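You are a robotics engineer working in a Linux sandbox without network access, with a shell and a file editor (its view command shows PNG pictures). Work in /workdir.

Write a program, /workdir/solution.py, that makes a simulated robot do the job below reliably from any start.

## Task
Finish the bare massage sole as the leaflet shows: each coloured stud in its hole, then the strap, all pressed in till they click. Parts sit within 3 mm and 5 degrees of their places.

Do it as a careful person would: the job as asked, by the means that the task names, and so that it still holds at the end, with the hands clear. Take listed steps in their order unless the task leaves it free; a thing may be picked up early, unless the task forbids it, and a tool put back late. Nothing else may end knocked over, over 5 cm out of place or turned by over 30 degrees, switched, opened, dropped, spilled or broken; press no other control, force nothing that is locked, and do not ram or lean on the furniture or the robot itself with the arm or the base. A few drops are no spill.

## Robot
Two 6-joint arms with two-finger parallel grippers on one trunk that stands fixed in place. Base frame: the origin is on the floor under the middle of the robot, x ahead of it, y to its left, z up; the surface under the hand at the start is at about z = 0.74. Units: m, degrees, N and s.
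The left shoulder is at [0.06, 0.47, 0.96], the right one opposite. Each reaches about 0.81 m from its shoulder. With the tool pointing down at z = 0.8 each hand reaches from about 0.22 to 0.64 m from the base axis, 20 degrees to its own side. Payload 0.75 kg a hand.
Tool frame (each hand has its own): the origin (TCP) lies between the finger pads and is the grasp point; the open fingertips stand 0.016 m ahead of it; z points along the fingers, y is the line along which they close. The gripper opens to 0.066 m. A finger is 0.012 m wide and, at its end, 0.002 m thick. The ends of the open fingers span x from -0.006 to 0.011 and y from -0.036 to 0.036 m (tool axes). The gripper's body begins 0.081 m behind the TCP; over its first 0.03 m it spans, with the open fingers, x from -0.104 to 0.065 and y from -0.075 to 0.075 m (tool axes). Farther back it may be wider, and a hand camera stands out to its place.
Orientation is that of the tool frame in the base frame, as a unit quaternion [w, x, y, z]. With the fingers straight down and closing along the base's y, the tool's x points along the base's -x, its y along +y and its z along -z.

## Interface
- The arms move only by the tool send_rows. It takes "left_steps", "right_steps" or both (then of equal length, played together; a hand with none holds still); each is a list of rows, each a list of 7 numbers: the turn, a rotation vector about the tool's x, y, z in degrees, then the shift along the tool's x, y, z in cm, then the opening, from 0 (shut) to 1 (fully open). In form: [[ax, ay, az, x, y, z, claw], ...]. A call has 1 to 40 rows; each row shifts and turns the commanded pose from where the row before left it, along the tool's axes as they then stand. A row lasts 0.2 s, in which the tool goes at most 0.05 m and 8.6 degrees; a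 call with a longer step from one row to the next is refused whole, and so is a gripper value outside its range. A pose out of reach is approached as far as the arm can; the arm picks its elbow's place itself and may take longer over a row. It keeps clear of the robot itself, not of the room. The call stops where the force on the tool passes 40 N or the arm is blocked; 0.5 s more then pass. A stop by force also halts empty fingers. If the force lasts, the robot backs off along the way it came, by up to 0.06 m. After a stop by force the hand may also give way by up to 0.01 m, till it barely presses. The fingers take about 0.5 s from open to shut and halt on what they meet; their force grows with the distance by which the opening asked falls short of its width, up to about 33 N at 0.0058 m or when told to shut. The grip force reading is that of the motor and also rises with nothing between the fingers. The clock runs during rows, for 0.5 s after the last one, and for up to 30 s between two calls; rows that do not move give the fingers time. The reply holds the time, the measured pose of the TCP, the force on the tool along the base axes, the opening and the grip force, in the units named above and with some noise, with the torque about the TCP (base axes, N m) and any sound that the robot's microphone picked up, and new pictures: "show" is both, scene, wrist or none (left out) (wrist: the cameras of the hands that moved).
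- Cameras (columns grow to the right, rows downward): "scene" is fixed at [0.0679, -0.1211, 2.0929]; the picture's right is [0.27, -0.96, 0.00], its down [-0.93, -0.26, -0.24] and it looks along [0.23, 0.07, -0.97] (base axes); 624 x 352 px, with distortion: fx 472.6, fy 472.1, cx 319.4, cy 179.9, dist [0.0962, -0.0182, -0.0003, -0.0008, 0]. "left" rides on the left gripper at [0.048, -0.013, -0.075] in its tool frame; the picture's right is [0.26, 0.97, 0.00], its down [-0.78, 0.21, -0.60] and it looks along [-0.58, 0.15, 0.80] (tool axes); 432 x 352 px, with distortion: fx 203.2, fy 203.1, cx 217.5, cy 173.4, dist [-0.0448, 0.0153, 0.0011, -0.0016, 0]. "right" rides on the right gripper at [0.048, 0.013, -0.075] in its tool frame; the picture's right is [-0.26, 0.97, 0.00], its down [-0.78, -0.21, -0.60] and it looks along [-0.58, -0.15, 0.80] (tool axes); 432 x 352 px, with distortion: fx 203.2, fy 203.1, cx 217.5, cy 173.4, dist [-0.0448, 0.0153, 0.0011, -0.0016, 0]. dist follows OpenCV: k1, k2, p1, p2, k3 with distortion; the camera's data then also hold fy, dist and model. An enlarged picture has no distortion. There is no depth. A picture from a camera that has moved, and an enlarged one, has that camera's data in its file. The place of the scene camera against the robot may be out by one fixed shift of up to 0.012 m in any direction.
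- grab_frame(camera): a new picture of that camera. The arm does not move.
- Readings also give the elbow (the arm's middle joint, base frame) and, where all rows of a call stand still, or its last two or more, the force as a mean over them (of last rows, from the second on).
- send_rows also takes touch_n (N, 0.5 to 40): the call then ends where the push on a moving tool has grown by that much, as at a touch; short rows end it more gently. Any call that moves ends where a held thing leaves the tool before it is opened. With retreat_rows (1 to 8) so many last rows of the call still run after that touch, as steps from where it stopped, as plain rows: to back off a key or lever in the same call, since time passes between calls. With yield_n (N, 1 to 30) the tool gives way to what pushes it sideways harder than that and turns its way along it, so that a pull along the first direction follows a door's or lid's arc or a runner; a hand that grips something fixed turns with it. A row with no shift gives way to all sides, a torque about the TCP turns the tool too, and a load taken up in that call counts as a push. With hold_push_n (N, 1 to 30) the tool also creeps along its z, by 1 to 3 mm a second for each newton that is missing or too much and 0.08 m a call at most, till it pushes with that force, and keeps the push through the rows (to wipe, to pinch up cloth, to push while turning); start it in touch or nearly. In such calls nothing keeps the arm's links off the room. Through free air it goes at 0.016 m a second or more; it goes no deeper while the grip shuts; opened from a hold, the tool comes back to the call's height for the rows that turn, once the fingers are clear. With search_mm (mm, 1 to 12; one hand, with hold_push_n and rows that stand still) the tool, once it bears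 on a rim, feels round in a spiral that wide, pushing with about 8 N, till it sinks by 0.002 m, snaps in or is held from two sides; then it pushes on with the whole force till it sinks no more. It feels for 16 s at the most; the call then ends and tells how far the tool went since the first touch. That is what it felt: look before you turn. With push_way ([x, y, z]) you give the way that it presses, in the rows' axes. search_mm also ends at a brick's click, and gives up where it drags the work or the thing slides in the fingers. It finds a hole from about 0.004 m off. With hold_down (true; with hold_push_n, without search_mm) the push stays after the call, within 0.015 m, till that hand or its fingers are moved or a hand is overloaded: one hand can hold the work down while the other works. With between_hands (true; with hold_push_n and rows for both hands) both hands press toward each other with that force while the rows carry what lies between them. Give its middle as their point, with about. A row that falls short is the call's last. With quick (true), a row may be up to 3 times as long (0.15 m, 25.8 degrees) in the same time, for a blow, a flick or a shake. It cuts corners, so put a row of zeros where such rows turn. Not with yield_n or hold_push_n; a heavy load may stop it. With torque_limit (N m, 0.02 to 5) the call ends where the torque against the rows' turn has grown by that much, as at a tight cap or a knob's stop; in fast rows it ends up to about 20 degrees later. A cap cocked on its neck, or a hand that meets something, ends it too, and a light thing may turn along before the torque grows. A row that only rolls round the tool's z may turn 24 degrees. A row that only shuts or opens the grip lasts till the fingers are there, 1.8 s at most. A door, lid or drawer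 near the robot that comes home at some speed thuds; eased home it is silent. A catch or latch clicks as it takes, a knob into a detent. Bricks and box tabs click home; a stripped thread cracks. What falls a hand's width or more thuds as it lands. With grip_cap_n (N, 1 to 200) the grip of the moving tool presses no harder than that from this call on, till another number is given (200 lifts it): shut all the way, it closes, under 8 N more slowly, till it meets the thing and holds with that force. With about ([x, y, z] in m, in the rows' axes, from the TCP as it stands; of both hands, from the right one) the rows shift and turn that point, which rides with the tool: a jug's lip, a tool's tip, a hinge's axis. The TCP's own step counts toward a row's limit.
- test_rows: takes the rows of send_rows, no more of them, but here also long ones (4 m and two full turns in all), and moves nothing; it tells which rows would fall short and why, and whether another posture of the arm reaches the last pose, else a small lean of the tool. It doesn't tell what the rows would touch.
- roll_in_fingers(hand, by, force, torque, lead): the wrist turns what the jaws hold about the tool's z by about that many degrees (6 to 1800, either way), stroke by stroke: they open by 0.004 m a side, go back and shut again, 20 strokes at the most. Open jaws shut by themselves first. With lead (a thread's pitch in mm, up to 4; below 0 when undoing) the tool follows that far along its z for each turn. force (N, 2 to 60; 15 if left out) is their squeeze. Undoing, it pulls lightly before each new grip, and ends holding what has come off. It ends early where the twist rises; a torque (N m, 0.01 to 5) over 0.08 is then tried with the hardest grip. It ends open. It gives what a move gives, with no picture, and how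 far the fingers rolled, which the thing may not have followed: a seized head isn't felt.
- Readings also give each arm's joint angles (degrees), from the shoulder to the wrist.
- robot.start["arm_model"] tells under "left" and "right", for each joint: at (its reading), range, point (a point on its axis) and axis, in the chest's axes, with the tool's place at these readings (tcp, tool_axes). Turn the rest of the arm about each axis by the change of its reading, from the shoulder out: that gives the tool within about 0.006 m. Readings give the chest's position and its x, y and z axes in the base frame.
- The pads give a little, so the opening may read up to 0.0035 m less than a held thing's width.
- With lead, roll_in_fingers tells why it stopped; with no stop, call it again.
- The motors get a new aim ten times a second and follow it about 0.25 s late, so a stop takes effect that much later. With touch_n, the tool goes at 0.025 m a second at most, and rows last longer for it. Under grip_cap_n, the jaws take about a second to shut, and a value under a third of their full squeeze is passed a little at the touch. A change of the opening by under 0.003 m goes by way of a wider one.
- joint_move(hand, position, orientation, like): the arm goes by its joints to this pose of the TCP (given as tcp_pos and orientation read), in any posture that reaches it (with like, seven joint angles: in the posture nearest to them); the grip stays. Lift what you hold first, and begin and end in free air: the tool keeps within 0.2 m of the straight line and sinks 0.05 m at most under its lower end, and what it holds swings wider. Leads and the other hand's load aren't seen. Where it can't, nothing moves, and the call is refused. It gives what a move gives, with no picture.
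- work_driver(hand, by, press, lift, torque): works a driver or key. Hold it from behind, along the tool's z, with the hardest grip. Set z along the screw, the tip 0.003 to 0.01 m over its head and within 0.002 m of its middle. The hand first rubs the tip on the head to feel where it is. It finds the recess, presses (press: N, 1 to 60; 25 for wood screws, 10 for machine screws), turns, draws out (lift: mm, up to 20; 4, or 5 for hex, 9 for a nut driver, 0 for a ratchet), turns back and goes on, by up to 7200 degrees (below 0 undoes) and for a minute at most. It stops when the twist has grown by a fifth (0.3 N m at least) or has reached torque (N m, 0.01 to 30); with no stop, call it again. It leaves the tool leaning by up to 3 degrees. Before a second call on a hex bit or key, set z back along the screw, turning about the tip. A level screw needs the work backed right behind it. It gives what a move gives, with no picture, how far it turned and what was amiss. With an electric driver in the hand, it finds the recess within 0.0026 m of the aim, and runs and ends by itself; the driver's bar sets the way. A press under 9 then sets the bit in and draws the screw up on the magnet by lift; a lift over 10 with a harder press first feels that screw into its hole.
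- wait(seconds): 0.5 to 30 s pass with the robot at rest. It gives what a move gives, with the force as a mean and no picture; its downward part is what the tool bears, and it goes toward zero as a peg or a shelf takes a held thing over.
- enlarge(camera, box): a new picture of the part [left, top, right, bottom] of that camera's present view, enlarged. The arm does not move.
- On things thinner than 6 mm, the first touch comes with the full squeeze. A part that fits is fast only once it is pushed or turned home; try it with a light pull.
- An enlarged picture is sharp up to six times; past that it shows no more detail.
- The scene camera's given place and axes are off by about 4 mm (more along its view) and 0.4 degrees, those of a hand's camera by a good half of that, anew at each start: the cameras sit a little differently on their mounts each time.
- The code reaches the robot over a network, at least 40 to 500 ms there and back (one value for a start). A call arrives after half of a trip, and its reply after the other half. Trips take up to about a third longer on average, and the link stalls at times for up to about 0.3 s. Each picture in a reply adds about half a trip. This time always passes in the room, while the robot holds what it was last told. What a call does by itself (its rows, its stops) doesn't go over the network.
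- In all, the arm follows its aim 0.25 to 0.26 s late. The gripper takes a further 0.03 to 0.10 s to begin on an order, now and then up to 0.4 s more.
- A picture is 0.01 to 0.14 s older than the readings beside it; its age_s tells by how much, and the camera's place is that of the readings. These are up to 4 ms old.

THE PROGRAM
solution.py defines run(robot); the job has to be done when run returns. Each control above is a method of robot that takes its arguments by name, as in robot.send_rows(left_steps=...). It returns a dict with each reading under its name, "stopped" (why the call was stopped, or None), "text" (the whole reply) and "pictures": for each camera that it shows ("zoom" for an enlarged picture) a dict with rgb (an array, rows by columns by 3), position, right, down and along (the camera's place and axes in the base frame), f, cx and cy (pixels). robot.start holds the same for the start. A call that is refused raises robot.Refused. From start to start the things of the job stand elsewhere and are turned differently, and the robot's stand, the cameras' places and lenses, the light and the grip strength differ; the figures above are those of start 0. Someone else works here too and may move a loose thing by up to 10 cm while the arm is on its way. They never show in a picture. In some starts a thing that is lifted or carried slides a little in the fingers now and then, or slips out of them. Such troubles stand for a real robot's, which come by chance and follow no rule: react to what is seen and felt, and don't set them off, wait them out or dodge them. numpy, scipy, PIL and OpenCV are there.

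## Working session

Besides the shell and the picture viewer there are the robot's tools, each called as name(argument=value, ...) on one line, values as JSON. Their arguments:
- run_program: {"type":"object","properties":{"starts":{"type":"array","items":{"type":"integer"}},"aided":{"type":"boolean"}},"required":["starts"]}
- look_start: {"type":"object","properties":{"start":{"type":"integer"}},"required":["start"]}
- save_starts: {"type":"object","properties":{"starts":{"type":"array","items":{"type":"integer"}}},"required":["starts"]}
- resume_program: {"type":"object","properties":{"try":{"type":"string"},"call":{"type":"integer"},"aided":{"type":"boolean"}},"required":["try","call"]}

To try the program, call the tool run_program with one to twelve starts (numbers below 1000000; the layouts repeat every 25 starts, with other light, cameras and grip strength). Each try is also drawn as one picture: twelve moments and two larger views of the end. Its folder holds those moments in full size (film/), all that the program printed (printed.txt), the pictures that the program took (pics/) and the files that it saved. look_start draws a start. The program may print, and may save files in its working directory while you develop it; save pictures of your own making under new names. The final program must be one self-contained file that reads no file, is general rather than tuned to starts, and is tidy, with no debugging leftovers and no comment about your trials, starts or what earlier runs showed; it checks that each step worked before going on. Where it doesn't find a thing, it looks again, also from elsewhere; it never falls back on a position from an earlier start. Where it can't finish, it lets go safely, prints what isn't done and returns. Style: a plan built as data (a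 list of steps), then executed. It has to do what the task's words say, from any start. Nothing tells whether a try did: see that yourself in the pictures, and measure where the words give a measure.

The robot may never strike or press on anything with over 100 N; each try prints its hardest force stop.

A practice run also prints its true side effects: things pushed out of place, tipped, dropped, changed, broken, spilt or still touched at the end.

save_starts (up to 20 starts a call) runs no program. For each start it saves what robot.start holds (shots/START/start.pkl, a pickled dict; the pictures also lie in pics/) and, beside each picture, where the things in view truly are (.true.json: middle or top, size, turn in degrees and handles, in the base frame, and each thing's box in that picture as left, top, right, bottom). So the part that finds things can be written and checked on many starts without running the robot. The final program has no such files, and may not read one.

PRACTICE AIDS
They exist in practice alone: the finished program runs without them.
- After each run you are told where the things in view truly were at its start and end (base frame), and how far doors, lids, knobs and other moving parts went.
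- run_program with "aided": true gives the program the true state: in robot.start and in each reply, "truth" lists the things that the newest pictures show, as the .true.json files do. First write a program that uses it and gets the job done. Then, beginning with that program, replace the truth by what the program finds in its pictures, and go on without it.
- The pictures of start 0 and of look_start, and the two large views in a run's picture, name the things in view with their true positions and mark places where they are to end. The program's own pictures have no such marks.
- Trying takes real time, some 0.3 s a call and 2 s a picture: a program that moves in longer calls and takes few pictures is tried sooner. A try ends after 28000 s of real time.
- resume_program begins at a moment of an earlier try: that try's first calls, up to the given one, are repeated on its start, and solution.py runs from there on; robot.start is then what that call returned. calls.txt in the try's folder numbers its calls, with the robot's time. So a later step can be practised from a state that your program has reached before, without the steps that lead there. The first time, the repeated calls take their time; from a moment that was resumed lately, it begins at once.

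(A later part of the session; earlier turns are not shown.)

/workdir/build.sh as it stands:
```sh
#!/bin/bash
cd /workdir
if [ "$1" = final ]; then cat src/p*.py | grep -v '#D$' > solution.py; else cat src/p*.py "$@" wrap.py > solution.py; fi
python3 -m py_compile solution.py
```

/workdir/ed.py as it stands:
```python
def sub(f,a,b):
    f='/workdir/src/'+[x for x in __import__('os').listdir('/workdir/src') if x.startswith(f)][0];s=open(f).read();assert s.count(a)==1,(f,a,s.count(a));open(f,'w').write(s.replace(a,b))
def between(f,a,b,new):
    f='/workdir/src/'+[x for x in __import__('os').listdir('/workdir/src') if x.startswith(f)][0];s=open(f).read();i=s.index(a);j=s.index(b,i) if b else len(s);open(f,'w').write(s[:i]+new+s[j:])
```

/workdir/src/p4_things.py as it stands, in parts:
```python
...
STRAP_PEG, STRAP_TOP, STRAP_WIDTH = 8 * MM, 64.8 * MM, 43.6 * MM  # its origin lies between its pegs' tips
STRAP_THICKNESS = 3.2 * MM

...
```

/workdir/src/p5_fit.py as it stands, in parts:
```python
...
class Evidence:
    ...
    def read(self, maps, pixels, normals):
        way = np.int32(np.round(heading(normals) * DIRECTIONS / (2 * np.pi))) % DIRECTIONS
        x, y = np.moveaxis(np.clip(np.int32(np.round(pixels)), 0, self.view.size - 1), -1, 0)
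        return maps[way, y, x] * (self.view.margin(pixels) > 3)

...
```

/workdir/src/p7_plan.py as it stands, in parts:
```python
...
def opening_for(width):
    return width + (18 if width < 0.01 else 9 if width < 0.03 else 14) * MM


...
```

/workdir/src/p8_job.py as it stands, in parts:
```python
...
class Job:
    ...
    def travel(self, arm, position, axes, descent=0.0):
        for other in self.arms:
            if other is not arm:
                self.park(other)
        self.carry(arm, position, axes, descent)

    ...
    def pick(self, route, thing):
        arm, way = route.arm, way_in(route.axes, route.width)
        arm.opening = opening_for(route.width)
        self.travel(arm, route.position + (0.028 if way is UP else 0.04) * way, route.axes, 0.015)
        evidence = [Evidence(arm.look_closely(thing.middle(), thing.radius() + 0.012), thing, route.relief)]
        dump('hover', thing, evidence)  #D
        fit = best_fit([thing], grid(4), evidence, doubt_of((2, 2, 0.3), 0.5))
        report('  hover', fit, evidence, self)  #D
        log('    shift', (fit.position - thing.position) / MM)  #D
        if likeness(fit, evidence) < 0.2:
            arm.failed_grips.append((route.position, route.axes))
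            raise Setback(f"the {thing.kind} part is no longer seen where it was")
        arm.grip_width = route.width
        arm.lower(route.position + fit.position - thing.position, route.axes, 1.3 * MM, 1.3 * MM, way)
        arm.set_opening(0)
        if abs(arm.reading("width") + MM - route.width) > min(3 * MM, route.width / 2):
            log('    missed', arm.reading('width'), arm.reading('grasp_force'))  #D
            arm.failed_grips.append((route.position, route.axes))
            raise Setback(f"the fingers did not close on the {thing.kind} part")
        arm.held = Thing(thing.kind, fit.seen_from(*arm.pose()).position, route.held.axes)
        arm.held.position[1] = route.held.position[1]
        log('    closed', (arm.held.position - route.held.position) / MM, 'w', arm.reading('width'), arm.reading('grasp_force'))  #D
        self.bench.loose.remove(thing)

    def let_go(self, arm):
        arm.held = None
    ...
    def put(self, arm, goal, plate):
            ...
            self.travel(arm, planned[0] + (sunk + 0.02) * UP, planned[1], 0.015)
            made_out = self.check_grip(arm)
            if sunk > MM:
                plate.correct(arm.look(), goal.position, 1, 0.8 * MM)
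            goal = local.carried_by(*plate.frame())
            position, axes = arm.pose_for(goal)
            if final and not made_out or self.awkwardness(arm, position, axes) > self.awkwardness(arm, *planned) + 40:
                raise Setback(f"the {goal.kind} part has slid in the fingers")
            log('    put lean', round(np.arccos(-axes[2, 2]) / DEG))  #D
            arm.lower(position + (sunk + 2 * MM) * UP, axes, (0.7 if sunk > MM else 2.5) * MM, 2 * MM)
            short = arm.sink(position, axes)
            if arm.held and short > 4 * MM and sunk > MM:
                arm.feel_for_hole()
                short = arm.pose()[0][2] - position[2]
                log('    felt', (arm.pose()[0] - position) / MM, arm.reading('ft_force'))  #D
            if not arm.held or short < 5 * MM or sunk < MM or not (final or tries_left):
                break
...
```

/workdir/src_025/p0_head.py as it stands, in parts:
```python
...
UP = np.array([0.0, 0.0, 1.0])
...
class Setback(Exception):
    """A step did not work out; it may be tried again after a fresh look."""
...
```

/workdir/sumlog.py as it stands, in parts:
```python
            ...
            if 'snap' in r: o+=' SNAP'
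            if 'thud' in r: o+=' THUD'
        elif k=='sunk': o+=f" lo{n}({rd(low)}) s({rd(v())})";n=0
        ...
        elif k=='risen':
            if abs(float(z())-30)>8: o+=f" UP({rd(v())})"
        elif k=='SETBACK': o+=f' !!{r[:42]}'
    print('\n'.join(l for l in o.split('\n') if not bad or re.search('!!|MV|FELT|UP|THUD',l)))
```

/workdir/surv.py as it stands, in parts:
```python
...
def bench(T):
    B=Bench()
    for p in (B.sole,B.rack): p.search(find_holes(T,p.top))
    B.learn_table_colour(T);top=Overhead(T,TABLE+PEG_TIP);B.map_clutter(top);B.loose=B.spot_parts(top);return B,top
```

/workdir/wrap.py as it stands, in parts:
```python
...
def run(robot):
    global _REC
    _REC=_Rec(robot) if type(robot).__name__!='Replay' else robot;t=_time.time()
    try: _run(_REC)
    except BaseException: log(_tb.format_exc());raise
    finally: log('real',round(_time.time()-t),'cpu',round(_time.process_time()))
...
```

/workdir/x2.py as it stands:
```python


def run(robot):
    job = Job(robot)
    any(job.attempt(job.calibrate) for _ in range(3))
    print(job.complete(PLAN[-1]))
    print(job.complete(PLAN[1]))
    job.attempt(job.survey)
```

run_program(starts=[105,122,132,142,148,133,126,100], aided=true)

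```text
start 105: the program crashed; ended at 381 s after 157 calls; force stops 0; side effects: massage strap is still touched; picture: runs/027_start105/film.png
truly, at the start (base frame, m): bare massage sole middle [0.46, -0.145, 0.752], turned -90.0 degrees; red stud middle [0.342, -0.051, 0.752], turned 131.0 degrees; green stud middle [0.261, -0.141, 0.752], turned 167.0 degrees; white stud middle [0.279, 0.097, 0.752], turned 71.0 degrees; yellow stud middle [0.513, -0.031, 0.752], turned 144.0 degrees; red stud middle [0.284, -0.057, 0.752], turned 11.0 degrees; green stud middle [0.344, 0.136, 0.752], turned 85.0 degrees; yellow stud middle [0.655, 0.136, 0.752], turned 165.0 degrees; red stud middle [0.547, 0.188, 0.752], turned -9.0 degrees; green stud middle [0.287, -0.197, 0.752], turned 54.0 degrees; white stud middle [0.274, 0.017, 0.752], turned -178.0 degrees; yellow stud middle [0.556, 0.078, 0.752], turned 130.0 degrees; yellow stud middle [0.382, 0.143, 0.752], turned 3.0 degrees; slipper strap middle [0.596, 0.0, 0.772], turned -91.0 degrees; shelf support middle [0.342, 0.223, 0.746], turned 95.0 degrees; shelf support middle [0.438, 0.223, 0.746], turned 86.0 degrees
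truly, at the end (base frame, m): bare massage sole middle [0.46, -0.145, 0.752], turned -90.0 degrees; red stud middle [0.342, -0.051, 0.752], turned 131.0 degrees; green stud middle [0.261, -0.141, 0.752], turned 167.0 degrees; white stud middle [0.279, 0.097, 0.752], turned 71.0 degrees; yellow stud middle [0.513, -0.031, 0.752], turned 144.0 degrees; red stud middle [0.284, -0.057, 0.752], turned 11.0 degrees; green stud middle [0.344, 0.136, 0.752], turned 85.0 degrees; yellow stud middle [0.655, 0.136, 0.752], turned 165.0 degrees; red stud middle [0.547, 0.188, 0.752], turned -9.0 degrees; green stud middle [0.287, -0.197, 0.752], turned 54.0 degrees; white stud middle [0.274, 0.017, 0.752], turned -178.0 degrees; yellow stud middle [0.556, 0.078, 0.752], turned 130.0 degrees; yellow stud middle [0.382, 0.143, 0.752], turned 3.0 degrees; slipper strap middle [0.603, 0.003, 0.774], turned -88.0 degrees; massage slipper leaflet middle [0.742, -0.154, 0.873], turned -92.0 degrees; finished massage slipper middle [0.46, -0.284, 0.78], turned -92.0 degrees
Setback: the fingers did not close on the strap part
Setback: the fingers did not close on the strap part
Setback: the fingers did not close on the strap part
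Setback: the fingers did not close on the strap part
Traceback (most recent call last):
  File "solution.py", line 1605, in attempt
    action(*arguments)
    ~~~~~~^^^^^^^^^^^^
  File "solution.py", line 1594, in fit
    self.pick(route, thing)
    ~~~~~~~~~^^^^^^^^^^^^^^
  File "solution.py", line 1471, in pick
    raise Setback(f"the fingers did not close on the {thing.kind} part")
<run_path>.Setback: the fingers did not close on the strap part

During handling of the above exception, another exception occurred:

Traceback (most recent call last):
  File "solution.py", line 1694, in run
    try: _run(_REC)
         ~~~~^^^^^^
  File "solution.py", line 1660, in run
    print(job.complete(PLAN[-1]))
          ~~~~~~~~~~~~^^^^^^^^^^
  File "solution.py", line 1630, in complete
    if not self.place(other):
           ~~~~~~~~~~^^^^^^^
  File "solution.py", line 1618, in place
    pressed = (not self.upset or self.attempt(self.survey)) and self.attempt(self.fit, step)
                                                                ~~~~~~~~~~~~^^^^^^^^^^^^^^^^
  File "solution.py", line 1608, in attempt
    log('SETBACK', mishap)  #D
    ~~~^^^^^^^^^^^^^^^^^^^
  File "solution.py", line 1689, in log
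    if a[0]=='SETBACK' and (_SB[-1]>=5 or sum(_SB)>=16): raise RuntimeError('dev cap')
                                                         ^^^^^^^^^^^^^^^^^^^^^^^^^^^^^
RuntimeError: dev cap

start 122: the program crashed; ended at 317 s after 133 calls; force stops 0; side effects: massage strap is still touched; picture: runs/027_start122/film.png
truly, at the start (base frame, m): bare massage sole middle [0.494, -0.241, 0.752], turned -89.0 degrees; red stud middle [0.6, 0.003, 0.752], turned 2.0 degrees; green stud middle [0.437, 0.011, 0.752], turned -82.0 degrees; white stud middle [0.319, 0.037, 0.752], turned -128.0 degrees; yellow stud middle [0.335, -0.057, 0.752], turned 90.0 degrees; red stud middle [0.413, -0.177, 0.752], turned -4.0 degrees; green stud middle [0.458, -0.149, 0.752], turned 155.0 degrees; yellow stud middle [0.32, -0.009, 0.752], turned 85.0 degrees; red stud middle [0.444, 0.051, 0.752], turned -87.0 degrees; green stud middle [0.506, 0.034, 0.752], turned 55.0 degrees; white stud middle [0.599, 0.064, 0.752], turned -88.0 degrees; yellow stud middle [0.529, -0.172, 0.752], turned 16.0 degrees; yellow stud middle [0.337, -0.115, 0.752], turned -103.0 degrees; slipper strap middle [0.63, -0.076, 0.772], turned 144.0 degrees; shelf support middle [0.392, 0.123, 0.746], turned 95.0 degrees; shelf support middle [0.488, 0.123, 0.746], turned 86.0 degrees
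truly, at the end (base frame, m): bare massage sole middle [0.494, -0.241, 0.752], turned -89.0 degrees; red stud middle [0.6, 0.003, 0.752], turned 2.0 degrees; green stud middle [0.437, 0.011, 0.752], turned -82.0 degrees; white stud middle [0.319, 0.037, 0.752], turned -128.0 degrees; yellow stud middle [0.335, -0.057, 0.752], turned 90.0 degrees; red stud middle [0.413, -0.177, 0.752], turned -4.0 degrees; green stud middle [0.458, -0.149, 0.752], turned 155.0 degrees; yellow stud middle [0.32, -0.009, 0.752], turned 85.0 degrees; red stud middle [0.444, 0.051, 0.752], turned -87.0 degrees; green stud middle [0.506, 0.034, 0.752], turned 55.0 degrees; white stud middle [0.599, 0.064, 0.752], turned -88.0 degrees; yellow stud middle [0.529, -0.172, 0.752], turned 16.0 degrees; yellow stud middle [0.337, -0.115, 0.752], turned -103.0 degrees; slipper strap middle [0.645, -0.117, 0.775], turned 134.0 degrees; massage slipper leaflet middle [0.807, -0.185, 0.873], turned -90.0 degrees; shelf support middle [0.488, 0.123, 0.746], turned 86.0 degrees
Setback: the fingers did not close on the strap part
Setback: there is no strap part where it was expected
Setback: the fingers did not close on the strap part
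Setback: the fingers did not close on the strap part
Traceback (most recent call last):
  File "solution.py", line 1605, in attempt
    action(*arguments)
    ~~~~~~^^^^^^^^^^^^
  File "solution.py", line 1594, in fit
    self.pick(route, thing)
    ~~~~~~~~~^^^^^^^^^^^^^^
  File "solution.py", line 1471, in pick
    raise Setback(f"the fingers did not close on the {thing.kind} part")
<run_path>.Setback: the fingers did not close on the strap part

During handling of the above exception, another exception occurred:

Traceback (most recent call last):
  File "solution.py", line 1694, in run
    try: _run(_REC)
         ~~~~^^^^^^
  File "solution.py", line 1660, in run
    print(job.complete(PLAN[-1]))
          ~~~~~~~~~~~~^^^^^^^^^^
  File "solution.py", line 1630, in complete
    if not self.place(other):
           ~~~~~~~~~~^^^^^^^
  File "solution.py", line 1618, in place
    pressed = (not self.upset or self.attempt(self.survey)) and self.attempt(self.fit, step)
                                                                ~~~~~~~~~~~~^^^^^^^^^^^^^^^^
  File "solution.py", line 1608, in attempt
    log('SETBACK', mishap)  #D
    ~~~^^^^^^^^^^^^^^^^^^^
  File "solution.py", line 1689, in log
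    if a[0]=='SETBACK' and (_SB[-1]>=5 or sum(_SB)>=16): raise RuntimeError('dev cap')
                                                         ^^^^^^^^^^^^^^^^^^^^^^^^^^^^^
RuntimeError: dev cap

start 132: the program crashed; ended at 331 s after 157 calls; force stops 0; side effects: massage strap is still touched; picture: runs/027_start132/film.png
truly, at the start (base frame, m): bare massage sole middle [0.481, -0.138, 0.752], turned -89.0 degrees; red stud middle [0.381, 0.144, 0.752], turned 110.0 degrees; green stud middle [0.277, -0.049, 0.752], turned 91.0 degrees; white stud middle [0.304, -0.099, 0.752], turned -135.0 degrees; yellow stud middle [0.287, 0.001, 0.752], turned -58.0 degrees; red stud middle [0.321, -0.055, 0.752], turned -20.0 degrees; green stud middle [0.54, 0.139, 0.752], turned -92.0 degrees; yellow stud middle [0.57, -0.053, 0.752], turned 52.0 degrees; red stud middle [0.28, 0.149, 0.752], turned 88.0 degrees; green stud middle [0.506, 0.143, 0.752], turned -1.0 degrees; white stud middle [0.635, 0.165, 0.752], turned -37.0 degrees; yellow stud middle [0.285, 0.112, 0.752], turned 124.0 degrees; yellow stud middle [0.401, -0.074, 0.752], turned -158.0 degrees; slipper strap middle [0.584, 0.063, 0.772], turned -102.0 degrees; finished massage slipper middle [0.46, -0.284, 0.78], turned -92.0 degrees; shelf support middle [0.342, 0.223, 0.746], turned 95.0 degrees
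truly, at the end (base frame, m): bare massage sole middle [0.481, -0.138, 0.752], turned -89.0 degrees; red stud middle [0.381, 0.144, 0.752], turned 110.0 degrees; green stud middle [0.277, -0.049, 0.752], turned 91.0 degrees; white stud middle [0.304, -0.099, 0.752], turned -135.0 degrees; yellow stud middle [0.287, 0.001, 0.752], turned -58.0 degrees; red stud middle [0.321, -0.055, 0.752], turned -20.0 degrees; green stud middle [0.54, 0.139, 0.752], turned -92.0 degrees; yellow stud middle [0.57, -0.053, 0.752], turned 52.0 degrees; red stud middle [0.28, 0.149, 0.752], turned 88.0 degrees; green stud middle [0.506, 0.143, 0.752], turned -1.0 degrees; white stud middle [0.635, 0.165, 0.752], turned -37.0 degrees; yellow stud middle [0.285, 0.112, 0.752], turned 124.0 degrees; yellow stud middle [0.401, -0.074, 0.752], turned -158.0 degrees; slipper strap middle [0.615, 0.058, 0.775], turned -106.0 degrees; header board middle [0.58, 0.27, 0.779], turned -90.0 degrees; shelf support middle [0.438, 0.223, 0.746], turned 86.0 degrees
Setback: the fingers did not close on the strap part
Setback: the fingers did not close on the strap part
Setback: the fingers did not close on the strap part
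Setback: the fingers did not close on the strap part
Traceback (most recent call last):
  File "solution.py", line 1605, in attempt
    action(*arguments)
    ~~~~~~^^^^^^^^^^^^
  File "solution.py", line 1594, in fit
    self.pick(route, thing)
    ~~~~~~~~~^^^^^^^^^^^^^^
  File "solution.py", line 1471, in pick
    raise Setback(f"the fingers did not close on the {thing.kind} part")
<run_path>.Setback: the fingers did not close on the strap part

During handling of the above exception, another exception occurred:

Traceback (most recent call last):
  File "solution.py", line 1694, in run
    try: _run(_REC)
         ~~~~^^^^^^
  File "solution.py", line 1660, in run
    print(job.complete(PLAN[-1]))
          ~~~~~~~~~~~~^^^^^^^^^^
  File "solution.py", line 1630, in complete
    if not self.place(other):
           ~~~~~~~~~~^^^^^^^
  File "solution.py", line 1618, in place
    pressed = (not self.upset or self.attempt(self.survey)) and self.attempt(self.fit, step)
                                                                ~~~~~~~~~~~~^^^^^^^^^^^^^^^^
  File "solution.py", line 1608, in attempt
    log('SETBACK', mishap)  #D
    ~~~^^^^^^^^^^^^^^^^^^^
  File "solution.py", line 1689, in log
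    if a[0]=='SETBACK' and (_SB[-1]>=5 or sum(_SB)>=16): raise RuntimeError('dev cap')
                                                         ^^^^^^^^^^^^^^^^^^^^^^^^^^^^^
RuntimeError: dev cap

start 142: the program crashed; ended at 342 s after 156 calls; force stops 0; side effects: massage strap is still touched; picture: runs/027_start142/film.png
truly, at the start (base frame, m): bare massage sole middle [0.556, -0.183, 0.752], turned -89.0 degrees; red stud middle [0.351, 0.048, 0.752], turned 25.0 degrees; green stud middle [0.572, -0.048, 0.752], turned 19.0 degrees; white stud middle [0.57, 0.123, 0.752], turned -61.0 degrees; yellow stud middle [0.625, -0.061, 0.752], turned 84.0 degrees; red stud middle [0.327, 0.098, 0.752], turned -101.0 degrees; green stud middle [0.327, -0.005, 0.752], turned -50.0 degrees; yellow stud middle [0.393, 0.065, 0.752], turned 55.0 degrees; red stud middle [0.387, -0.019, 0.756], turned -44.0 degrees; green stud middle [0.577, 0.064, 0.752], turned -142.0 degrees; white stud middle [0.48, 0.062, 0.75], turned -142.0 degrees; yellow stud middle [0.344, -0.126, 0.752], turned -144.0 degrees; yellow stud middle [0.434, 0.091, 0.752], turned -126.0 degrees; slipper strap middle [0.658, 0.026, 0.772], turned -106.0 degrees; shelf support middle [0.392, 0.173, 0.746], turned 95.0 degrees; shelf support middle [0.488, 0.173, 0.746], turned 86.0 degrees
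truly, at the end (base frame, m): bare massage sole middle [0.556, -0.183, 0.752], turned -89.0 degrees; red stud middle [0.351, 0.048, 0.752], turned 25.0 degrees; green stud middle [0.572, -0.048, 0.752], turned 19.0 degrees; white stud middle [0.57, 0.123, 0.752], turned -61.0 degrees; yellow stud middle [0.625, -0.061, 0.752], turned 84.0 degrees; red stud middle [0.327, 0.098, 0.752], turned -101.0 degrees; green stud middle [0.327, -0.005, 0.752], turned -50.0 degrees; yellow stud middle [0.393, 0.065, 0.752], turned 55.0 degrees; red stud middle [0.387, -0.019, 0.756], turned -44.0 degrees; green stud middle [0.577, 0.064, 0.752], turned -142.0 degrees; white stud middle [0.48, 0.062, 0.75], turned -142.0 degrees; yellow stud middle [0.344, -0.126, 0.752], turned -144.0 degrees; yellow stud middle [0.434, 0.091, 0.752], turned -126.0 degrees; slipper strap middle [0.662, 0.036, 0.772], turned -107.0 degrees; header board middle [0.63, 0.22, 0.779], turned -90.0 degrees; massage slipper leaflet middle [0.825, -0.15, 0.873], turned -95.0 degrees
Setback: the fingers did not close on the strap part
Setback: the fingers did not close on the strap part
Setback: the fingers did not close on the strap part
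Setback: the fingers did not close on the strap part
Traceback (most recent call last):
  File "solution.py", line 1605, in attempt
    action(*arguments)
    ~~~~~~^^^^^^^^^^^^
  File "solution.py", line 1594, in fit
    self.pick(route, thing)
    ~~~~~~~~~^^^^^^^^^^^^^^
  File "solution.py", line 1471, in pick
    raise Setback(f"the fingers did not close on the {thing.kind} part")
<run_path>.Setback: the fingers did not close on the strap part

During handling of the above exception, another exception occurred:

Traceback (most recent call last):
  File "solution.py", line 1694, in run
    try: _run(_REC)
         ~~~~^^^^^^
  File "solution.py", line 1660, in run
    print(job.complete(PLAN[-1]))
          ~~~~~~~~~~~~^^^^^^^^^^
  File "solution.py", line 1630, in complete
    if not self.place(other):
           ~~~~~~~~~~^^^^^^^
  File "solution.py", line 1618, in place
    pressed = (not self.upset or self.attempt(self.survey)) and self.attempt(self.fit, step)
                                                                ~~~~~~~~~~~~^^^^^^^^^^^^^^^^
  File "solution.py", line 1608, in attempt
    log('SETBACK', mishap)  #D
    ~~~^^^^^^^^^^^^^^^^^^^
  File "solution.py", line 1689, in log
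    if a[0]=='SETBACK' and (_SB[-1]>=5 or sum(_SB)>=16): raise RuntimeError('dev cap')
                                                         ^^^^^^^^^^^^^^^^^^^^^^^^^^^^^
RuntimeError: dev cap

start 148: the program ran to its end; ended at 417 s after 177 calls; force stops 1, the hardest at 40 N; side effects: none; picture: runs/027_start148/film.png
truly, at the start (base frame, m): bare massage sole middle [0.501, -0.19, 0.752], turned -88.0 degrees; red stud middle [0.331, 0.109, 0.752], turned -149.0 degrees; green stud middle [0.551, 0.128, 0.752], turned 148.0 degrees; white stud middle [0.347, -0.03, 0.752], turned 1.0 degrees; yellow stud middle [0.645, -0.072, 0.752], turned -114.0 degrees; red stud middle [0.371, 0.073, 0.752], turned -81.0 degrees; green stud middle [0.491, 0.064, 0.752], turned 147.0 degrees; yellow stud middle [0.332, 0.016, 0.752], turned -157.0 degrees; red stud middle [0.56, 0.003, 0.752], turned -138.0 degrees; green stud middle [0.421, 0.103, 0.752], turned -31.0 degrees; white stud middle [0.503, -0.101, 0.75], turned 36.0 degrees; yellow stud middle [0.342, -0.079, 0.752], turned 50.0 degrees; yellow stud middle [0.328, -0.234, 0.752], turned -158.0 degrees; slipper strap middle [0.633, 0.011, 0.772], turned -77.0 degrees; finished massage slipper middle [0.51, -0.334, 0.78], turned -92.0 degrees; shelf support middle [0.392, 0.173, 0.746], turned 95.0 degrees
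truly, at the end (base frame, m): bare massage sole middle [0.499, -0.192, 0.752], turned -88.0 degrees; red stud middle [0.331, 0.109, 0.752], turned -149.0 degrees; green stud middle [0.551, 0.128, 0.752], turned 148.0 degrees; white stud middle [0.421, -0.194, 0.766], turned 6.0 degrees; yellow stud middle [0.599, -0.065, 0.749], turned -98.0 degrees; red stud middle [0.371, 0.073, 0.752], turned -81.0 degrees; green stud middle [0.491, 0.064, 0.752], turned 147.0 degrees; yellow stud middle [0.332, 0.016, 0.752], turned -157.0 degrees; red stud middle [0.56, 0.003, 0.752], turned -138.0 degrees; green stud middle [0.421, 0.103, 0.752], turned -31.0 degrees; white stud middle [0.503, -0.101, 0.75], turned 36.0 degrees; yellow stud middle [0.342, -0.079, 0.752], turned 50.0 degrees; yellow stud middle [0.328, -0.234, 0.752], turned -158.0 degrees; slipper strap middle [0.523, -0.191, 0.788], turned -88.0 degrees; shelf support middle [0.392, 0.173, 0.746], turned 95.0 degrees
Setback: the fingers did not close on the strap part
Setback: stopped in row 3 (right hand): the force on the tool passed its limit at 40 N (the readings are from after the stop); the commanded pose is now the measured one
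None
None

start 133: the program crashed; ended at 215 s after 90 calls; force stops 0; side effects: none; picture: runs/027_start133/film.png
truly, at the start (base frame, m): bare massage sole middle [0.51, -0.182, 0.752], turned -90.0 degrees; red stud middle [0.321, -0.086, 0.752], turned -114.0 degrees; green stud middle [0.458, 0.101, 0.752], turned 92.0 degrees; white stud middle [0.315, 0.045, 0.752], turned 84.0 degrees; yellow stud middle [0.307, 0.081, 0.752], turned 119.0 degrees; red stud middle [0.336, -0.03, 0.752], turned 91.0 degrees; green stud middle [0.335, -0.163, 0.752], turned -2.0 degrees; yellow stud middle [0.576, 0.089, 0.752], turned 33.0 degrees; red stud middle [0.576, -0.063, 0.752], turned 15.0 degrees; green stud middle [0.525, 0.083, 0.752], turned 30.0 degrees; white stud middle [0.633, -0.069, 0.752], turned -149.0 degrees; yellow stud middle [0.344, 0.101, 0.752], turned 102.0 degrees; yellow stud middle [0.388, 0.101, 0.752], turned 53.0 degrees; slipper strap middle [0.626, 0.018, 0.772], turned -167.0 degrees; shelf support middle [0.392, 0.173, 0.746], turned 95.0 degrees; finished massage slipper middle [0.51, -0.334, 0.78], turned -92.0 degrees
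truly, at the end (base frame, m): bare massage sole middle [0.51, -0.182, 0.752], turned -90.0 degrees; red stud middle [0.321, -0.086, 0.752], turned -114.0 degrees; green stud middle [0.458, 0.101, 0.752], turned 92.0 degrees; white stud middle [0.315, 0.045, 0.752], turned 84.0 degrees; yellow stud middle [0.307, 0.081, 0.752], turned 119.0 degrees; red stud middle [0.336, -0.03, 0.752], turned 91.0 degrees; green stud middle [0.335, -0.163, 0.752], turned -2.0 degrees; yellow stud middle [0.576, 0.089, 0.752], turned 33.0 degrees; red stud middle [0.576, -0.063, 0.752], turned 15.0 degrees; green stud middle [0.525, 0.083, 0.752], turned 30.0 degrees; white stud middle [0.633, -0.069, 0.752], turned -149.0 degrees; yellow stud middle [0.344, 0.101, 0.752], turned 102.0 degrees; yellow stud middle [0.388, 0.101, 0.752], turned 53.0 degrees; slipper strap middle [0.421, -0.029, 0.786], turned -75.0 degrees; finished massage slipper middle [0.51, -0.334, 0.78], turned -92.0 degrees; shelf support middle [0.488, 0.173, 0.746], turned 86.0 degrees
solution.py:1591: RuntimeWarning: invalid value encountered in arccos
  log('  route', round(route.cost, 1), route.arm.side, 'lean', round(np.arccos(-route.axes[2, 2]) / DEG), 'to', route.direct, route.goal.position / MM, round(route.goal.tilt() / DEG))  #D
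Traceback (most recent call last):
  File "solution.py", line 1694, in run
    try: _run(_REC)
         ~~~~^^^^^^
  File "solution.py", line 1660, in run
    print(job.complete(PLAN[-1]))
          ~~~~~~~~~~~~^^^^^^^^^^
  File "solution.py", line 1630, in complete
    if not self.place(other):
           ~~~~~~~~~~^^^^^^^
  File "solution.py", line 1618, in place
    pressed = (not self.upset or self.attempt(self.survey)) and self.attempt(self.fit, step)
                                                                ~~~~~~~~~~~~^^^^^^^^^^^^^^^^
  File "solution.py", line 1605, in attempt
    action(*arguments)
    ~~~~~~^^^^^^^^^^^^
  File "solution.py", line 1591, in fit
    log('  route', round(route.cost, 1), route.arm.side, 'lean', round(np.arccos(-route.axes[2, 2]) / DEG), 'to', route.direct, route.goal.position / MM, round(route.goal.tilt() / DEG))  #D
                                                                 ~~~~~^^^^^^^^^^^^^^^^^^^^^^^^^^^^^^^^^^^^
ValueError: cannot convert float NaN to integer

start 126: the program ran to its end; ended at 519 s after 236 calls; force stops 0; side effects: none; picture: runs/027_start126/film.png
truly, at the start (base frame, m): bare massage sole middle [0.462, -0.147, 0.752], turned -92.0 degrees; red stud middle [0.28, 0.03, 0.752], turned -87.0 degrees; green stud middle [0.281, -0.085, 0.752], turned 33.0 degrees; white stud middle [0.27, 0.08, 0.752], turned 154.0 degrees; yellow stud middle [0.474, 0.076, 0.756], turned -90.0 degrees; red stud middle [0.592, 0.125, 0.752], turned 133.0 degrees; green stud middle [0.332, -0.093, 0.749], turned -180.0 degrees; yellow stud middle [0.462, -0.053, 0.752], turned 49.0 degrees; red stud middle [0.534, 0.021, 0.752], turned -104.0 degrees; green stud middle [0.297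, -0.019, 0.752], turned 18.0 degrees; white stud middle [0.533, 0.179, 0.752], turned 25.0 degrees; yellow stud middle [0.334, 0.14, 0.752], turned 25.0 degrees; yellow stud middle [0.435, 0.134, 0.752], turned -6.0 degrees; slipper strap middle [0.567, -0.017, 0.772], turned -88.0 degrees; shelf support middle [0.342, 0.223, 0.746], turned 95.0 degrees; shelf support middle [0.438, 0.223, 0.746], turned 86.0 degrees
truly, at the end (base frame, m): bare massage sole middle [0.46, -0.149, 0.752], turned -91.0 degrees; red stud middle [0.28, 0.03, 0.752], turned -87.0 degrees; green stud middle [0.281, -0.085, 0.752], turned 33.0 degrees; white stud middle [0.382, -0.147, 0.766], turned 148.0 degrees; yellow stud middle [0.474, 0.076, 0.756], turned -90.0 degrees; red stud middle [0.592, 0.125, 0.752], turned 133.0 degrees; green stud middle [0.332, -0.093, 0.749], turned -180.0 degrees; yellow stud middle [0.462, -0.053, 0.752], turned 49.0 degrees; red stud middle [0.534, 0.021, 0.752], turned -104.0 degrees; green stud middle [0.297, -0.019, 0.752], turned 18.0 degrees; white stud middle [0.533, 0.179, 0.752], turned 25.0 degrees; yellow stud middle [0.334, 0.14, 0.752], turned 25.0 degrees; yellow stud middle [0.435, 0.134, 0.752], turned -6.0 degrees; slipper strap middle [0.484, -0.149, 0.788], turned -91.0 degrees; shelf support middle [0.342, 0.223, 0.746], turned 95.0 degrees; header post middle [0.412, 0.325, 0.747], turned -90.0 degrees
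Setback: the fingers did not close on the strap part
Setback: the fingers did not close on the strap part
Setback: the fingers did not close on the strap part
None
None

start 100: the program ran to its end; ended at 333 s after 125 calls; force stops 0; side effects: none; picture: runs/027_start100/film.png
truly, at the start (base frame, m): bare massage sole middle [0.46, -0.086, 0.752], turned -90.0 degrees; red stud middle [0.517, 0.185, 0.752], turned 165.0 degrees; green stud middle [0.347, 0.178, 0.752], turned 133.0 degrees; white stud middle [0.531, 0.229, 0.752], turned 55.0 degrees; yellow stud middle [0.29, 0.094, 0.752], turned 128.0 degrees; red stud middle [0.289, 0.199, 0.752], turned 137.0 degrees; green stud middle [0.562, -0.001, 0.752], turned -5.0 degrees; yellow stud middle [0.511, 0.106, 0.752], turned -27.0 degrees; red stud middle [0.279, -0.093, 0.752], turned 22.0 degrees; green stud middle [0.276, -0.019, 0.752], turned -141.0 degrees; white stud middle [0.496, -0.016, 0.754], turned 143.0 degrees; yellow stud middle [0.421, 0.189, 0.752], turned 61.0 degrees; yellow stud middle [0.585, 0.172, 0.752], turned -76.0 degrees; slipper strap middle [0.562, 0.081, 0.772], turned -89.0 degrees; shelf support middle [0.438, 0.273, 0.746], turned 86.0 degrees; shelf support middle [0.342, 0.273, 0.746], turned 95.0 degrees
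truly, at the end (base frame, m): bare massage sole middle [0.461, -0.087, 0.752], turned -90.0 degrees; red stud middle [0.517, 0.185, 0.752], turned 165.0 degrees; green stud middle [0.347, 0.178, 0.752], turned 133.0 degrees; white stud middle [0.383, -0.087, 0.766], turned 2.0 degrees; yellow stud middle [0.29, 0.094, 0.752], turned 128.0 degrees; red stud middle [0.289, 0.199, 0.752], turned 137.0 degrees; green stud middle [0.562, -0.001, 0.752], turned -5.0 degrees; yellow stud middle [0.511, 0.106, 0.752], turned -27.0 degrees; red stud middle [0.279, -0.093, 0.752], turned 22.0 degrees; green stud middle [0.276, -0.019, 0.752], turned -141.0 degrees; white stud middle [0.496, -0.017, 0.754], turned 141.0 degrees; yellow stud middle [0.421, 0.189, 0.752], turned 61.0 degrees; yellow stud middle [0.585, 0.172, 0.752], turned -76.0 degrees; slipper strap middle [0.485, -0.087, 0.788], turned 90.0 degrees; header post middle [0.412, 0.425, 0.747], turned -90.0 degrees; display base middle [0.495, 0.615, 0.751], turned -90.0 degrees
None
None
```

```bash
cd /workdir && sed -i 's/except BaseException: log(_tb.format_exc());raise/except Exception as e: log(_tb.format_exc());print("CRASH",repr(e)[:150])/' wrap.py && sed -i 's/round(np.arccos(-route.axes\[2, 2\]) \/ DEG)/round(np.arccos(-route.axes[2, 2] * .999999) \/ DEG)/; s/round(np.arccos(-axes\[2, 2\]) \/ DEG)/round(np.arccos(-axes[2, 2] * .999999) \/ DEG)/' src/p8_job.py; for s in 105 122 132 142 148 126; do echo == $s; grep -B1 "missed\|closed" runs/027_start$s/log.txt | grep -v "^--" | cut -c1-70 | tr -s ' ' | paste - - ; done; sed -n '/STEP/,/SETBACK/p' runs/027_start105/log.txt | head -24 | cut -c1-170
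```

```text
== 105
[80] lower [-0.8 -2.8 -2.9] [-0.6 0.1 -0.3] [-1.4, -3.7, 4.3]	[81] missed 0.0043 24.5
[100] lower [ 0.3 -0.3 1.2] [ 0.1 -0.6 -0.3] [-12.6, -16.6, 8.0	[101] missed 0.0051 24.9
[119] lower [ 0.1 -0.2 -0.5] [ 0. 0.1 -0.1] [-17.4, 22.2, 7.4]	[120] missed 0.0044 24.8
[137] lower [-0.7 0.3 1.1] [0. 0.1 0. ] [-13.3, 17.5, 8.4]	[138] missed 0.0052 25.5
[156] lower [-0.5 0. 0.1] [-0.5 0.1 0.3] [-16.0, -20.6, 7.5	[157] missed 0.0045 24.9
== 122
[71] lower [ 0.7 -0.1 -0.4] [-0.1 -0.1 0. ] [-15.6, -9.8, 5.8]	[72] missed 0.0046 28.6
[97] lower [-0.6 -0.8 0.5] [ 0.2 0.2 -0.1] [-11.7, -7.3, 7.9]	[98] missed 0.0046 28.9
[115] lower [-0.1 0.2 -0.2] [ 0.1 -0.2 0.3] [-18.2, -7.9, 6.0]	[116] missed 0.0051 29.3
[132] lower [-0.5 0.1 0. ] [0.2 0. 0.3] [-10.3, -6.4, 7.2]	[133] missed 0.0046 28.8
== 132
[79] lower [-0. 1.1 -2.7] [0.4 0.4 0.5] [-15.1, 13.6, 4.9]	[80] missed 0.0047 20.0
[99] lower [-0.7 -0.3 -0.5] [ 0.3 -0.1 -0.1] [-14.1, 16.0, 5.8]	[100] missed 0.0048 19.8
[118] lower [ 0. -0.4 0.9] [-0.1 0.2 -0.2] [-15.3, 14.2, 5.4]	[119] missed 0.0048 20.1
[137] lower [-0.4 0.3 0.8] [ 0.2 0. -0.2] [-16.3, 15.3, 5.5]	[138] missed 0.0047 19.5
[156] lower [ 0. -0.2 1.5] [ 0.1 0.2 -0.1] [-16.9, 13.6, 5.5]	[157] missed 0.0047 20.3
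== 142
[77] lower [-0.9 -0.6 -0. ] [-0.2 0.1 0.1] [-12.5, 12.2, 6.8]	[78] missed 0.0046 29.0
[96] lower [ 0.7 0.8 -0.1] [0.1 0.1 0.3] [-19.4, 22.1, 7.9]	[97] missed 0.0057 28.6
[115] lower [-0.3 0.1 -0.2] [-0.1 0. 0.1] [-18.9, 19.5, 8.3]	[116] missed 0.0054 28.4
[135] lower [ 0.3 -0.8 0.2] [-0.1 0. -0.2] [-5.5, 4.7, 4.0]	[136] missed 0.0051 29.4
[155] lower [-1. 2. -4.1] [0.1 0.1 0.2] [7.0, -7.7, 2.8]	[156] missed 0.0051 29.3
== 148
[77] lower [-0.7 0.6 0.7] [-0.3 0.1 -0.3] [-18.6, -20.0, 7.6]	[78] missed 0.0047 20.5
[117] lower [-0.7 -0.9 0.4] [-0.2 0.2 -0.2] [-22.7, 14.8, 5.6]	[118] closed [ 0.6 0. -0.3] w 0.0433 21.4
[135] lower [-0.5 0.4 1. ] [-0. -0.1 0.1] [5.7, 6.4, 5.3]	[136] closed [0.2 0. 0.5] w 0.0433 21.4
[156] lower [ 0.5 -0.3 0.9] [-0. 0.2 -0.3] [2.9, 5.6, 5.1]	[157] closed [-0.8 0. -0. ] w 0.0238 20.3
== 126
[77] lower [-0. -0.9 1.1] [-0.2 0.1 0.2] [-15.6, -17.5, 6.1]	[78] missed 0.0043 26.6
[98] lower [ 0.1 -0.8 -2.2] [-0.2 -0.2 -0.2] [3.3, 5.8, 5.0]	[99] missed 0.0043 27.4
[117] lower [0.7 0.4 0.3] [ 0. -0.2 0.3] [-14.4, -16.5, 6.9]	[118] missed 0.0049 26.8
[136] lower [-1.7 -0.2 -4.8] [0.1 0. 0.3] [8.3, 4.2, 2.8]	[137] closed [ 3.9 0. -3.5] w 0.0432 26.8
[153] lower [ 0. 0.1 -0.6] [-0.1 0.1 0.1] [-15.4, -21.4, 1.2	[154] closed [ 0.3 0. -0.6] w 0.0432 26.9
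[183] lower [ 1.4 -0.6 1.5] [-0.3 -0.2 0.1] [1.2, 7.4, 17.4]	[185] closed [-0.8 0. 0.5] w 0.0235 26.9
[201] lower [ 0.7 -1.3 -0.3] [-0.1 -0.2 0.2] [-9.1, 20.6, 3.0]	[202] closed [ 0.9 0. -0.2] w 0.0235 27.2
[218] lower [0.4 0. 1.2] [ 0. -0.3 0.1] [1.5, 1.4, 4.5]	[219] closed [0.3 0. 0.7] w 0.0235 27.2
[68] STEP ('strap', (26, 0))
[68]   rated [(np.float64(10.7), 592, -1, 740)]
[68]     carry right [545.2 -52.9 864.6] level 0.78 q [40.7 43.6 66.4  4.3 34.7 -9.4]
[70]     carry right [510.1  -1.3 854.1] level 0.78 q [ 56.9  54.4  51.2 -41.8  53.   75.8]
[72]   inspect strap [590.6  -0.8 740.2] tilt 0.2 az -0.5 like [0.73, 0.76] | true-fit [ 5.3  0.9 -0.7] tilt 0 yaw -91.0
[72]   route 10.8 right lean 57 to False [399.5  17.  754. ] 0
[72]     carry right [535.1 -35.9 801.2] level 0.78 q [ 57.2  60.1  59.6 -70.3  50.4  93.8]
[74]   hover strap [590.1  -0.2 740.6] tilt 0.3 az -0.3 like [0.7] | true-fit [ 5.9  0.4 -1.1] tilt 0 yaw -91.0
[74]     shift [-0.5  0.6  0.4]
[74]       lower [-31.6   3.3  16.6] [-0.  -0.  -0.1] [-6.8, -11.0, 5.7]
[75]       lower [-9.6  1.8  2.7] [-0.1  0.3  0.1] [-15.4, -20.1, 8.1]
[76]       lower [-3.9  1.6  3.3] [-0.2 -0.1  0.5] [-16.3, -21.4, 7.3]
[77]       lower [-1.7 -0.2  0.5] [-0.   0.3 -0.4] [-15.3, -22.3, 7.9]
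[78]       lower [-1.4 -0.9 -2.1] [-0.2 -0.3 -0.1] [-5.7, -5.1, 5.7]
[79]       lower [0.6 2.1 0.6] [0.4 0.1 0.3] [-16.2, -21.3, 7.9]
[80]       lower [-0.8 -2.8 -2.9] [-0.6  0.1 -0.3] [-1.4, -3.7, 4.3]
[81]     missed 0.0043 24.5
[81] SETBACK the fingers did not close on the strap part
```

```bash
cd /workdir && sed -i 's/STRAP_THICKNESS = 3.2 \* MM/PINCH_WIDTH = 5 * MM  # of its curved band between the flat pads/; s/STRAP_THICKNESS/PINCH_WIDTH/g' src/p4_things.py src/p7_plan.py && sed -i 's/> min(3 \* MM, route.width \/ 2):/> 3 * MM:/' src/p8_job.py; awk -F'[][]' '$2>=78 && $2<=112' runs/027_start148/log.txt | cut -c1-190; echo; awk -F'[][]' '$2>=172 && $2<=186' runs/027_start126/log.txt | cut -c1-170; python3 sumlog.py runs/027_start{148,126,100,133} | cut -c1-200;  awk -F'[][]' '$2>=72 && $2<=86' runs/027_start122/log.txt | cut -c1-170
```

```text
[78]     missed 0.0047 20.5
[78] SETBACK the fingers did not close on the strap part
[80]     risen [ 1.5 -1.2  4. ] [17.8, 20.1, -10.9]
[80]     carry right [  60. -220.  980.] level 0.83 q [ 89.4 -18.9 124.9   3.2  72.1   1.7]
[87]     search 12.5 of 12
[87]     search 16.5 of 16
[87] survey [ 495.  -191.9    1.9] [452.4 -21.9  -0.4] [('white', 344, -31, 754), ('white', 500, -105, 754), ('red', 558, 1, 754), ('red', 369, 72, 754), ('red', 329, 108, 754), ('green', 55
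[87]   rated [(np.float64(23.9), 631, 7, 740)]
[87]     carry right [574.8 -33.8 864.6] level 0.78 q [40.3 52.3 49.4 -0.4 44.7  8.4]
[89]     carry right [605.8 -70.6 854.1] level 0.78 q [ 27.9  56.5  46.4  37.9  49.5 -57.8]
[91]   inspect strap [630.4   7.  740.4] tilt 0.2 az 14.8 like [0.76, 0.71] | true-fit [ 3.5  3.1 -0.9] tilt 0 yaw -75.0
[91]   route 13.8 right lean 52 to False [452.3 -33.9 754. ] 0
[91]     carry right [574.5  19.7 812.4] level 0.85 q [ 46.1  57.9  58.3 -40.7  15.2  80.4]
[93]   hover strap [631.8   6.7 740.4] tilt 0.1 az 14.8 like [0.72] | true-fit [ 2.3  3.4 -0.9] tilt 0 yaw -75.0
[93]     shift [ 1.4 -0.4  0. ]
[93]       lower [-28.5 -19.1  18.3] [-0.2  0.2  0.2] [-8.5, -10.5, 6.9]
[94]       lower [-16.9  -8.1  13.1] [-0.   0.4  0.1] [-16.9, -19.6, 8.0]
[95]       lower [-3.5 -1.9  2.5] [0.  0.2 0.1] [-20.5, -24.5, 7.8]
[96]       lower [-0.3 -1.6  0.9] [-0.2 -0.4 -0.2] [-19.1, -23.2, 8.0]
[97]       lower [-0.1  0.7  1.4] [ 0.4 -0.   0. ] [-20.3, -24.4, 7.3]
[98]       lower [0.9 0.1 3.1] [ 0.  -0.4  0.1] [-19.4, -25.8, 8.8]
[99]       TEXT stopped in row 3 (right hand): the force on the tool passed its limit at 40 N (the readings are from after the stop); the commanded pose is now the measured one
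[99] SETBACK stopped in row 3 (right hand): the force on the tool passed its limit at 40 N (the readings are from after the stop); the commanded pose is now the measured one
[101]     risen [ 1.7  1.4 13.9] [16.7, 20.6, -10.2]
[101]     carry right [  60. -220.  980.] level 0.84 q [ 89.4 -18.9 124.9   3.2  72.1   1.7]
[108]     search 12.5 of 12
[108]     search 16.5 of 16
[108] survey [ 495.  -191.9    1.9] [452.4 -21.9  -0.4] [('white', 345, -31, 754), ('white', 499, -105, 754), ('red', 558, 1, 754), ('red', 369, 72, 754), ('red', 330, 108, 754), ('green', 5
[108]   rated [(np.float64(8.7), 613, 8, 740)]
[108]     carry left [556.9  48.3 864.6] level 0.78 q [-41.2  47.2  59.6   5.6  42.2  -6. ]
[110]     carry left [587.8  85.1 854.1] level 0.78 q [-28.4  51.2  57.2 -36.1  47.7  65.4]
[112]   inspect strap [613.4   6.4 740.6] tilt 0.0 az 21.7 like [0.77, 0.78] | true-fit [ 2.6  3.6 -1.1] tilt 0 yaw -67.0
[112]   route 8.5 left lean 45 to False [417.3 -33.7 754. ] 0
[112]     carry left [601.4  36.5 829.3] level 0.85 q [-31.8  60.   47.1 -38.3  42.2  61.2]

[172]   inspect white [267.2  78.9 750.2] tilt 166.4 az -178.4 like [0.53, 0.73] | true-fit [ 2.2  1.1 -0.6] tilt 166 yaw 154.0
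[172]   route 15.1 left lean 42 to False [355.7  50.  766.4] 90
[172]     carry right [  60. -220.  980.] level 0.85 q [ 90.5 -18.8 125.1   0.8  71.6   0.6]
[173]     carry left [268.9  88.5 784.5] level 0.86 q [-46.   29.8 120.  -81.8  35.8 -68.9]
[175]   hover white [267.7  79.5 750.2] tilt 166.3 az -178.5 like [0.68] | true-fit [ 1.7  0.5 -0.6] tilt 166 yaw 154.0
[175]     shift [0.5 0.6 0. ]
[175]       lower [-5.8  0.4 29.6] [-0.1  0.6 -0.4] [1.1, -1.1, 3.9]
[176]       lower [-0.3  1.6 17.1] [ 0.4  0.1 -0.2] [-5.5, 7.0, 7.2]
[177]       lower [ 1.2 -1.5  4.1] [-0.2 -0.4  0.5] [-1.4, 2.3, 5.8]
[178]       lower [0.5 0.3 1.7] [-0.   0.2  0.1] [-7.7, 7.6, 10.8]
[179]       lower [ 0.8 -0.2  1.6] [-0.4  0.1  0.1] [3.0, 0.7, 8.0]
[180]       lower [ 1.  -0.2  1.6] [-0.1 -0.  -0.2] [-4.9, 11.1, 11.5]
[181]       lower [ 1.1 -0.2  1.4] [-0.2 -0.4 -0.3] [2.1, 4.9, 12.8]
[182]       lower [ 1.3 -0.6  1.6] [-0.2  0.1  0.3] [-2.0, 9.6, 14.3]
[183]       lower [ 1.4 -0.6  1.5] [-0.3 -0.2  0.1] [1.2, 7.4, 17.4]
[185]     closed [-0.8  0.   0.5] w 0.0235 26.9
[185]     carry left [359.5  56.5 795.7] level 0.8 q [-37.1  44.4  89.7 -62.1  58.5 122.8]
== runs/027_start148 [177] real 521 cpu 63

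72 str T0 r57r11 !!the fingers did not close on the strap par UP(2 -1 4)
91 str T0 r52r14 !!stopped in row 3 (right hand): the force o UP(2 1 14)
112 str T0 l45r8 lo14(-1 -1 0) lo4(0 0 0) s(0 0 1) UP(1 -1 4)
131 str T0 r0S0 lo3(0 0 1) lo3(2 -1 -1) s(2 -1 7) FELT(-2 -4 0) SNAP p(-2 -4 -1|12 9 8) UP(2 0 5)
152 whi T1 r15S0 lo3(0 0 1) SNAP lo6(-1 0 0) s(0 -1 0) UP(1 -1 1)
== runs/027_start126 [236] real 668 cpu 103

72 str T0 r43r8 !!the fingers did not close on the strap par UP(0 -1 0)
91 str T0 r43r9 !!the fingers did not close on the strap par UP(1 -1 1)
112 str T0 r46r9 !!the fingers did not close on the strap par UP(0 -1 1)
131 str T0 r45r9 lo18(-2 0 -5) lo3(0 1 1) s(1 0 0) UP(0 0 2)
148 str T0 r8S0 lo4(0 0 -1) lo5(0 -1 -2) s(-1 0 1) p(-1 0 0|13 8 10) SNAP p(-2 -1 0|5 6 12) UP(-3 -2 3)
172 whi T166 l42r15 lo9(1 -1 2) lo3(0 0 1) s(1 0 0) UP(1 -1 0)
196 whi T91 l28r7 lo4(1 -1 0) lo3(0 1 1) s(1 -2 0) UP(0 -1 0)
214 whi T47 r32S1 lo3(0 0 1) SNAP lo3(0 0 1) s(0 0 0) UP(1 0 0)
== runs/027_start100 [125] real 434 cpu 45

64 str T0 l30r8 lo3(0 0 -1) lo3(0 0 1) s(0 -1 1) UP(-1 1 -2)
82 str T0 r15S0 lo3(-1 -1 -7) SNAP lo3(-1 0 -1) s(0 2 0) UP(0 1 0)
102 whi T1 l20S1 lo3(0 1 1) lo5(0 0 -1) s(1 0 8) SNAP FELT(1 -1 0) UP(1 -1 7)
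== runs/027_start133 [90] real 279 cpu 34

72 str T0 r52r10 lo4(1 -1 0) lo3(-1 0 0) s(1 1 1) UP(2 0 1)
90 str T0
[72]     missed 0.0046 28.6
[72] SETBACK the fingers did not close on the strap part
[74]     risen [-1.3 -1.7 -2.1] [16.9, 9.8, -8.2]
[74]     carry right [  60. -220.  980.] level 0.84 q [ 92.8 -17.  123.7  -3.5  71.4   2.9]
[79]     search 12.5 of 12
[79]     search 16.5 of 16
[79] survey [ 491.6 -240.2    1. ] [454.8 -69.7  -0.1] [('white', 319, 38, 754), ('white', 599, 64, 754), ('red', 601, 3, 754), ('red', 445, 52, 754), ('red', 413, -177, 
[79]   rated [(np.float64(8.6), 632, -68, 740)]
[79]     carry right [ 575.5 -108.9  864.6] level 0.78 q [36.7 41.  71.2 -3.8 33.5  0.8]
[81]     carry right [551.8 -51.1 854.1] level 0.78 q [ 52.4  56.7  46.6 -44.   60.8  78.9]
[83]   inspect strap [631.5 -67.8 740.4] tilt 0.1 az 54.3 like [0.76, 0.01] | true-fit [  3.5 -62.2  -0.9] tilt 0 yaw 138.0
[83] SETBACK there is no strap part where it was expected
[83]     carry right [  60. -220.  980.] level 0.78 q [ 92.8 -17.  123.7  -3.5  71.4   2.9]
```

```bash
cd /workdir && cat > /tmp/e.py <<'E'
from ed import *
sub('p8','''        arm.opening = opening_for(route.width)
        self.travel(arm, route.position + (0.028''','''        arm.failed_grips.append((route.position, route.axes))  # till it has worked
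        arm.opening = opening_for(route.width)
        self.travel(arm, route.position + (0.028''')
sub('p8','''            arm.failed_grips.append((route.position, route.axes))
            raise Setback(f"the {thing.kind} part is no''','''            raise Setback(f"the {thing.kind} part is no''')
sub('p8','''            arm.failed_grips.append((route.position, route.axes))
            raise Setback(f"the fingers''','''            raise Setback(f"the fingers''')
sub('p8','''        self.bench.loose.remove(thing)

    def let_go''','''        arm.failed_grips.pop()
        self.bench.loose.remove(thing)

    def let_go''')
s=open('sumlog.py').read().replace("if abs(float(z())-30)>8: o+=f\" UP({rd(v())})\"","if abs(float(z()))>9: o+=f\" UP({rd(v())})\"").replace("            if 'thud' in r","            if 'pop' in r: o+=' POP'\n            if 'thud' in r").replace("        elif k=='SETBACK'","        elif k=='blocked': o+=f' BLK({rd(v())})'\n        elif k=='SETBACK'").replace("'!!|MV|FELT|UP|THUD'","'!!|MV|UP|THUD|POP|BLK|FELT.*FELT| t\\\\('")
s+="    print('  n: put',len(re.findall(r'[lr]\\d+S\\d',o)),'felt',o.count('FELT'),'pushed',o.count(' p('),'snap',o.count('SNAP'),'pop',o.count('POP'))\n"
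open('sumlog.py','w').write(s)
E
python3 -c "exec(open('/tmp/e.py').read())"; sed -i '/PLAN\[1\]/d' x2.py; ./build.sh x2.py
```

```text
(no output)
```

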